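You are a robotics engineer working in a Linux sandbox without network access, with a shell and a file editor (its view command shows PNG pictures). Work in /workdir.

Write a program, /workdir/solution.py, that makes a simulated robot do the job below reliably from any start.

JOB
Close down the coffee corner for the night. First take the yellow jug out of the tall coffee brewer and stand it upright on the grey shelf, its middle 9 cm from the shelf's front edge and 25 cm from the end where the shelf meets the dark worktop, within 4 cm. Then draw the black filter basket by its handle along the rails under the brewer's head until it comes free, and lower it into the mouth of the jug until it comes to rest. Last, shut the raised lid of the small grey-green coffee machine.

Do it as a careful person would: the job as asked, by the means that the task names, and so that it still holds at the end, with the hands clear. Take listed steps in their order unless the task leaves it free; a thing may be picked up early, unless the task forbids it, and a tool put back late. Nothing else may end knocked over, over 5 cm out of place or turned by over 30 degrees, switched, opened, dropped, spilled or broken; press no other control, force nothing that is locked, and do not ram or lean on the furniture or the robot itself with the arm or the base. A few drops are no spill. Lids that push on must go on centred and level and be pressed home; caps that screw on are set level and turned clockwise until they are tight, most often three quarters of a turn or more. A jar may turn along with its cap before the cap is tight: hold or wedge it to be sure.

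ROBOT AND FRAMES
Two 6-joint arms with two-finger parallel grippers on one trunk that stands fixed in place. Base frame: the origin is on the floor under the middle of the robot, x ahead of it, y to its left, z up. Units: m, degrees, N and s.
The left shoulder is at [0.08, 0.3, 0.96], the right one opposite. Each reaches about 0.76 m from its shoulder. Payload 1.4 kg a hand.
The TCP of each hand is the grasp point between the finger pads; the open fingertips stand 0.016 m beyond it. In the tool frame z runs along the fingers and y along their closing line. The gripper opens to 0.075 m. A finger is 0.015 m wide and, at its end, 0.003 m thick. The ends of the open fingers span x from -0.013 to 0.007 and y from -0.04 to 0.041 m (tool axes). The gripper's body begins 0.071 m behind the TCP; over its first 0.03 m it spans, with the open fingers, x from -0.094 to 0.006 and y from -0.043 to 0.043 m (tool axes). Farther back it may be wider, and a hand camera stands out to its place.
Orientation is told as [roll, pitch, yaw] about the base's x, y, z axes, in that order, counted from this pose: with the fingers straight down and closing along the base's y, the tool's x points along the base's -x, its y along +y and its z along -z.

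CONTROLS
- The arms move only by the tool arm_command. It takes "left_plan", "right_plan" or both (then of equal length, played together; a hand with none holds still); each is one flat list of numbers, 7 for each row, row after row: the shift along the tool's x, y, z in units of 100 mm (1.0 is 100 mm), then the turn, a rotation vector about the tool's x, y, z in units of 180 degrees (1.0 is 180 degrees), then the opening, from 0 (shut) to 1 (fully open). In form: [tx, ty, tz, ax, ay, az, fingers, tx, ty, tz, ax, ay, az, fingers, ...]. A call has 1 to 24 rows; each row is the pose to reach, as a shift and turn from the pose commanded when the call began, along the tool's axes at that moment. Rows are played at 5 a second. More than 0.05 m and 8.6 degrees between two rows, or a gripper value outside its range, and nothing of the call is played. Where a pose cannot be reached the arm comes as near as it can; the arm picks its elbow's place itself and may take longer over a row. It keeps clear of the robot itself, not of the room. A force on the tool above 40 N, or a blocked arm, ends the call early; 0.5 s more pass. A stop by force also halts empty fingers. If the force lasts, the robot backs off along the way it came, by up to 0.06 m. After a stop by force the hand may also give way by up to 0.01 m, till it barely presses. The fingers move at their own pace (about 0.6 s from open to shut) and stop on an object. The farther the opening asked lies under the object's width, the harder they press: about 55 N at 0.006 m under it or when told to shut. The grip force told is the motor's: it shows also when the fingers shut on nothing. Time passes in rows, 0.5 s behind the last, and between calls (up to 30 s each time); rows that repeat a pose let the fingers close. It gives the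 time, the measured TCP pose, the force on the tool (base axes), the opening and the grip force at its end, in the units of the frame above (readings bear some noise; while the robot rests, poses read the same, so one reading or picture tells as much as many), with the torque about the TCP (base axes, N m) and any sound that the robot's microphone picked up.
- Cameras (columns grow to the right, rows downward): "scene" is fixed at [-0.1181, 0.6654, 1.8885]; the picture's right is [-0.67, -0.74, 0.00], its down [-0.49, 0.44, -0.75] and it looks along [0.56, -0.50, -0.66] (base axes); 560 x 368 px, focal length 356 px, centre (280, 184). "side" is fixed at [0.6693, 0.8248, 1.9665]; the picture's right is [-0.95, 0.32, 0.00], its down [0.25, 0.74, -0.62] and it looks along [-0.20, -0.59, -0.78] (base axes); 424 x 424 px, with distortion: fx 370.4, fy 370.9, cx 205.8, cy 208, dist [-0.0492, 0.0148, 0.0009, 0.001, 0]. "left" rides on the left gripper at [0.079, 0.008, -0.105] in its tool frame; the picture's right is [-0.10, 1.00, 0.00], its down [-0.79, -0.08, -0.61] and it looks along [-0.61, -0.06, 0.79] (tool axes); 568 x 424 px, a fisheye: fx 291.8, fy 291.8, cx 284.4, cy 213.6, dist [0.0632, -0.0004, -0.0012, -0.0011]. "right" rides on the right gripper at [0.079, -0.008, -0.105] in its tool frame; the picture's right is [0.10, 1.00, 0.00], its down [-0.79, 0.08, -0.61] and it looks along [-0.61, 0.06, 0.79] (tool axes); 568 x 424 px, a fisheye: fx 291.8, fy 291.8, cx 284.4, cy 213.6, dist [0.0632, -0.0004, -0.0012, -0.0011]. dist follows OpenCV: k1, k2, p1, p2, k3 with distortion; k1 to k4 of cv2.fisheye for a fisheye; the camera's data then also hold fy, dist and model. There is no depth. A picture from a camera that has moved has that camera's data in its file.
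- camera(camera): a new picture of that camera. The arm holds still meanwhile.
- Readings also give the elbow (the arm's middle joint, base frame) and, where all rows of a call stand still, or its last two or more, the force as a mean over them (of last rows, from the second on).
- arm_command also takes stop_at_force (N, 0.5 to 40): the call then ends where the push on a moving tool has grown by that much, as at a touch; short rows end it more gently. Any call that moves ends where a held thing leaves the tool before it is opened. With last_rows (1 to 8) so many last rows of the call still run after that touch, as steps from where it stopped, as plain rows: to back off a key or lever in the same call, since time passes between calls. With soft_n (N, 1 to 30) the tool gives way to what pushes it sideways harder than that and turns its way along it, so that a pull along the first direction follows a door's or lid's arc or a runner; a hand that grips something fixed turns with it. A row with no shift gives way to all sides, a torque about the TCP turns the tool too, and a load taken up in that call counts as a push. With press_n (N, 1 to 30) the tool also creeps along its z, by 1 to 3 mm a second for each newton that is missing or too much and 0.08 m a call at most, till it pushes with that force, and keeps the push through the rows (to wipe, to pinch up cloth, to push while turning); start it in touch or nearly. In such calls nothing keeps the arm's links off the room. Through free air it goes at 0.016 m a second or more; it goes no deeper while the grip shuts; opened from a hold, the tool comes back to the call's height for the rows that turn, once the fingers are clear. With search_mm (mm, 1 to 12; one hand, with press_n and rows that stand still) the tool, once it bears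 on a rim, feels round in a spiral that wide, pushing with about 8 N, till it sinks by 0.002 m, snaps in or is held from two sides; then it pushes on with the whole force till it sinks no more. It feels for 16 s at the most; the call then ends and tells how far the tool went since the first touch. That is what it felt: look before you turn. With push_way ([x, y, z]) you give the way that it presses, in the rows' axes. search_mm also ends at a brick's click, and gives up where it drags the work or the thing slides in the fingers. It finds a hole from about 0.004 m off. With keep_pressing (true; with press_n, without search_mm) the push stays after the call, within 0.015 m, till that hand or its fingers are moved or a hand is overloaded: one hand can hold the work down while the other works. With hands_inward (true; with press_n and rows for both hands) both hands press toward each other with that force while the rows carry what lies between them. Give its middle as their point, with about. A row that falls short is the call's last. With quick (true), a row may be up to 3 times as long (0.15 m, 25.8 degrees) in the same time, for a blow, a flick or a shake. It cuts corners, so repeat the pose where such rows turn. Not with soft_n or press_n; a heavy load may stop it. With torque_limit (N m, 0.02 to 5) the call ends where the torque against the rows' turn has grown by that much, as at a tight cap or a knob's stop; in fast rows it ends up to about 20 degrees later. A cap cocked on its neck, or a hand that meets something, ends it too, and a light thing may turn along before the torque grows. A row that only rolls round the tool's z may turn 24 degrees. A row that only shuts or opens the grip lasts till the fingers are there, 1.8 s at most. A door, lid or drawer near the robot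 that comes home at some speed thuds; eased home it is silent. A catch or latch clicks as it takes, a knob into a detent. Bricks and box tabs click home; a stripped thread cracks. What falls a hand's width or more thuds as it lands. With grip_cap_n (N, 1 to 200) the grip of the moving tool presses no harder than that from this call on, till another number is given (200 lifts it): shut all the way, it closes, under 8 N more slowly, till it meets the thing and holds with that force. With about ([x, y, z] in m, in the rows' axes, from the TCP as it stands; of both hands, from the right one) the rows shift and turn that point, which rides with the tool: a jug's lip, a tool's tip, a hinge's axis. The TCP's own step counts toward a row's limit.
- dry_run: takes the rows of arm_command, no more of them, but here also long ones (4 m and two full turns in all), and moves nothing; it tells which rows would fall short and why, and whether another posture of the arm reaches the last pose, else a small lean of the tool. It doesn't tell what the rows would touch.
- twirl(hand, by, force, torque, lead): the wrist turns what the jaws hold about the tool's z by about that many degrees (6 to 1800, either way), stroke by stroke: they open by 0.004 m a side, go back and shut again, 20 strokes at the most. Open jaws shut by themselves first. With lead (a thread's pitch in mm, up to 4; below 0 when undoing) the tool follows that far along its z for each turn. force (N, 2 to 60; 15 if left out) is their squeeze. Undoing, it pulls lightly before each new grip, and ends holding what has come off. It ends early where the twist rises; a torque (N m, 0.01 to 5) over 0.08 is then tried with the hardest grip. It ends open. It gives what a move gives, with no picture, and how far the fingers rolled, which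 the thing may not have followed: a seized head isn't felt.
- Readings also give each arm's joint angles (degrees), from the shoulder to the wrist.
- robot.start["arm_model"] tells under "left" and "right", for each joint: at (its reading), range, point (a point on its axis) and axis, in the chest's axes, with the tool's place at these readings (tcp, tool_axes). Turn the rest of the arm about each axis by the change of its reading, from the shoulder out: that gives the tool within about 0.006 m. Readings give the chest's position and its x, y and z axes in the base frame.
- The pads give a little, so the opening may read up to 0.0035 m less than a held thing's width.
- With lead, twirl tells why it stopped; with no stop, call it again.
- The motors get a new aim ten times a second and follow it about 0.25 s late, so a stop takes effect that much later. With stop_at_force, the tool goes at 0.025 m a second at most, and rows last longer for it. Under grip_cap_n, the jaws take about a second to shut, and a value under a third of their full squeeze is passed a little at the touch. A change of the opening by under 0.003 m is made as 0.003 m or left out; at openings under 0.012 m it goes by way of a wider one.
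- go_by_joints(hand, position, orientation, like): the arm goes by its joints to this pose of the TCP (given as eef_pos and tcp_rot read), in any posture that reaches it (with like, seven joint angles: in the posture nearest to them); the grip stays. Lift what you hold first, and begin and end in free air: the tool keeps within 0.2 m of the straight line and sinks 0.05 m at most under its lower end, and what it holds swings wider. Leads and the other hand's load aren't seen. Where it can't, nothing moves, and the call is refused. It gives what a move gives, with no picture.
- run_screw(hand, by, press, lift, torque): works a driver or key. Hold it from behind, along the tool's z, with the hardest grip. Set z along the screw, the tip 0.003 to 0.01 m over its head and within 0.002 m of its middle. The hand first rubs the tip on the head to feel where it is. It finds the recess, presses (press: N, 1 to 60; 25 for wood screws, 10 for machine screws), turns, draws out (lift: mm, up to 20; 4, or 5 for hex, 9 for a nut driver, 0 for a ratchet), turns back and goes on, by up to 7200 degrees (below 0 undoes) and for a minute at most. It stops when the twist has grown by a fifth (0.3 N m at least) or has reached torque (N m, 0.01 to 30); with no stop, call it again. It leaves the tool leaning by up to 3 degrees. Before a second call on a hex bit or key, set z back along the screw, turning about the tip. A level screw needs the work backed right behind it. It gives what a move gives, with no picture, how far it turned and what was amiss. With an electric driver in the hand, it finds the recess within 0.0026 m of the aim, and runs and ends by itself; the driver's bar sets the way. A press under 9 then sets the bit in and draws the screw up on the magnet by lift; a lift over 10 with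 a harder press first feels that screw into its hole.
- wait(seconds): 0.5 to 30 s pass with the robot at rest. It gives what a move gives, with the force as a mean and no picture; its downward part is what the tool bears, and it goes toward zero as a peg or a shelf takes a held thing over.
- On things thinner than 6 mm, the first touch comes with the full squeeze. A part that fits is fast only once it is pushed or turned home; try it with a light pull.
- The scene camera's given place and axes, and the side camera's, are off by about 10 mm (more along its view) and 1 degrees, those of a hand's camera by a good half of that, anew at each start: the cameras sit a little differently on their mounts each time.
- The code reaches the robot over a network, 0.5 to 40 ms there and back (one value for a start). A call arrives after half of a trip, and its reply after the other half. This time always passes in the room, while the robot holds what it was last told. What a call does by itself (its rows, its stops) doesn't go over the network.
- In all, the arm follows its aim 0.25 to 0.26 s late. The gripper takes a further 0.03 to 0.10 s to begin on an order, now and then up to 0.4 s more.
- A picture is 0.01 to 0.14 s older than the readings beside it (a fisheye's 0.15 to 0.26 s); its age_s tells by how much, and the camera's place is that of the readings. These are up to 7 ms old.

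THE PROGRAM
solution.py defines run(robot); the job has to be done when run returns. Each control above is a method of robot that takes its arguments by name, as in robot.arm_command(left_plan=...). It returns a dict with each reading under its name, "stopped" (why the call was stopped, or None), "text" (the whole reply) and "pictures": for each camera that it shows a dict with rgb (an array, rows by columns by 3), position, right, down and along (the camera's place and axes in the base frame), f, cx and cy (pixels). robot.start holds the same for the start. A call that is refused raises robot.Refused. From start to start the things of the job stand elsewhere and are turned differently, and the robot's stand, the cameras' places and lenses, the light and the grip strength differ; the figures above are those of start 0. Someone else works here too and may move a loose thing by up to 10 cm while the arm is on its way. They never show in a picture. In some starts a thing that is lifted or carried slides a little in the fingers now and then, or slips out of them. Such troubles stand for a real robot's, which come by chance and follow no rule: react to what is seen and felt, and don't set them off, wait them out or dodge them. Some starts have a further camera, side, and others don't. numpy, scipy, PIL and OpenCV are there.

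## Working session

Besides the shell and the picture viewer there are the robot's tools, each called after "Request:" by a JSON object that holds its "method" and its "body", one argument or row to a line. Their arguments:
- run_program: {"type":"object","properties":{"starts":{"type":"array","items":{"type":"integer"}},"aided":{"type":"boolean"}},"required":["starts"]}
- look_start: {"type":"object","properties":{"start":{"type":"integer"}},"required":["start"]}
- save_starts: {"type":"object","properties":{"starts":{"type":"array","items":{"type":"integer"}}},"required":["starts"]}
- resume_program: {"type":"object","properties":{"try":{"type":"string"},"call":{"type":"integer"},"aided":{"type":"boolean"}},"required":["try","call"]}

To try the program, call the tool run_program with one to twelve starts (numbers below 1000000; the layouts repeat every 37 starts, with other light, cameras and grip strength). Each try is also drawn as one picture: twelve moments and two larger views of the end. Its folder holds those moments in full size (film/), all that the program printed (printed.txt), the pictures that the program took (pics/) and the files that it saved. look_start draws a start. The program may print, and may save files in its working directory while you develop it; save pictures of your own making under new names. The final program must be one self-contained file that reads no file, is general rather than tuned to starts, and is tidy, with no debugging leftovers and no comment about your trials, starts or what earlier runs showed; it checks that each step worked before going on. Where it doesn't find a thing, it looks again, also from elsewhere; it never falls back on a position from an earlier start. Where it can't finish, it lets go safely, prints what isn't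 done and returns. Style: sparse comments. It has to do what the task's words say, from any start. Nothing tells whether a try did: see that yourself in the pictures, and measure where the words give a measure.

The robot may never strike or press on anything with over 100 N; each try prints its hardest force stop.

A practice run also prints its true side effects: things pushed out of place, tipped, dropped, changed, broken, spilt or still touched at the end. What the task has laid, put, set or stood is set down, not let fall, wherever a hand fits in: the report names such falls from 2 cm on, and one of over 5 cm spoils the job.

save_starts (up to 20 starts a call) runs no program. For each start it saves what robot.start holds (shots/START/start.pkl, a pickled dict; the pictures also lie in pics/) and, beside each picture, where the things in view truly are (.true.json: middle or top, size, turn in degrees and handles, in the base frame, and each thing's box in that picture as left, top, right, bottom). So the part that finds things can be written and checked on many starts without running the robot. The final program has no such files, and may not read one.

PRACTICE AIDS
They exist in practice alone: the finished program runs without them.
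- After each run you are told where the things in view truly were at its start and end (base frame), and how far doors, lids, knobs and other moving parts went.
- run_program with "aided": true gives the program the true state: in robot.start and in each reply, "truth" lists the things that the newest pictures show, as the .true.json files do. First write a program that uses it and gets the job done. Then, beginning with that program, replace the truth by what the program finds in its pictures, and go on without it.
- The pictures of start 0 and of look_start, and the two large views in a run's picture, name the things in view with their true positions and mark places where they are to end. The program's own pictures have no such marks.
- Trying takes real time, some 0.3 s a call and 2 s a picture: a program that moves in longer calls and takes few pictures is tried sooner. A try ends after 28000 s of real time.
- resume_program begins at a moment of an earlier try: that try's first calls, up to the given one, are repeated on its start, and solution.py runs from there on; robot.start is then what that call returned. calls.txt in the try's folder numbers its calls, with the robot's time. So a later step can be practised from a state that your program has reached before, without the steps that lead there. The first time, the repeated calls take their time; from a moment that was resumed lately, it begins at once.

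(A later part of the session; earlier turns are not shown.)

View /workdir/dev/v050_ends.png

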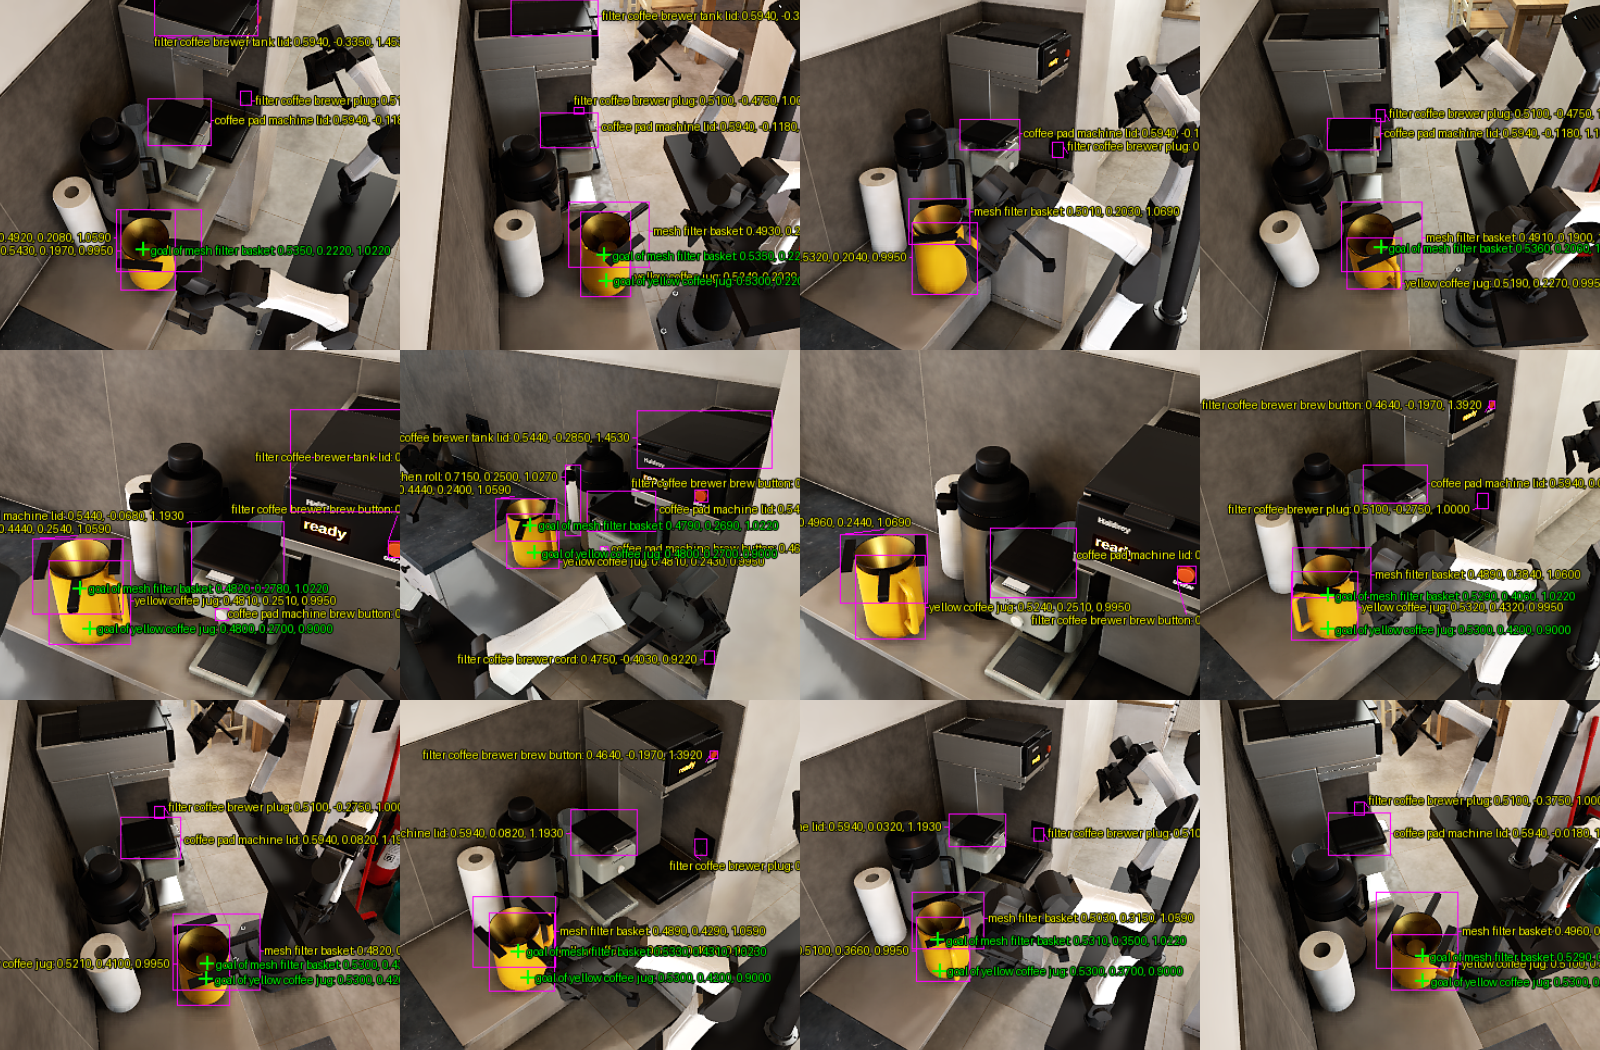

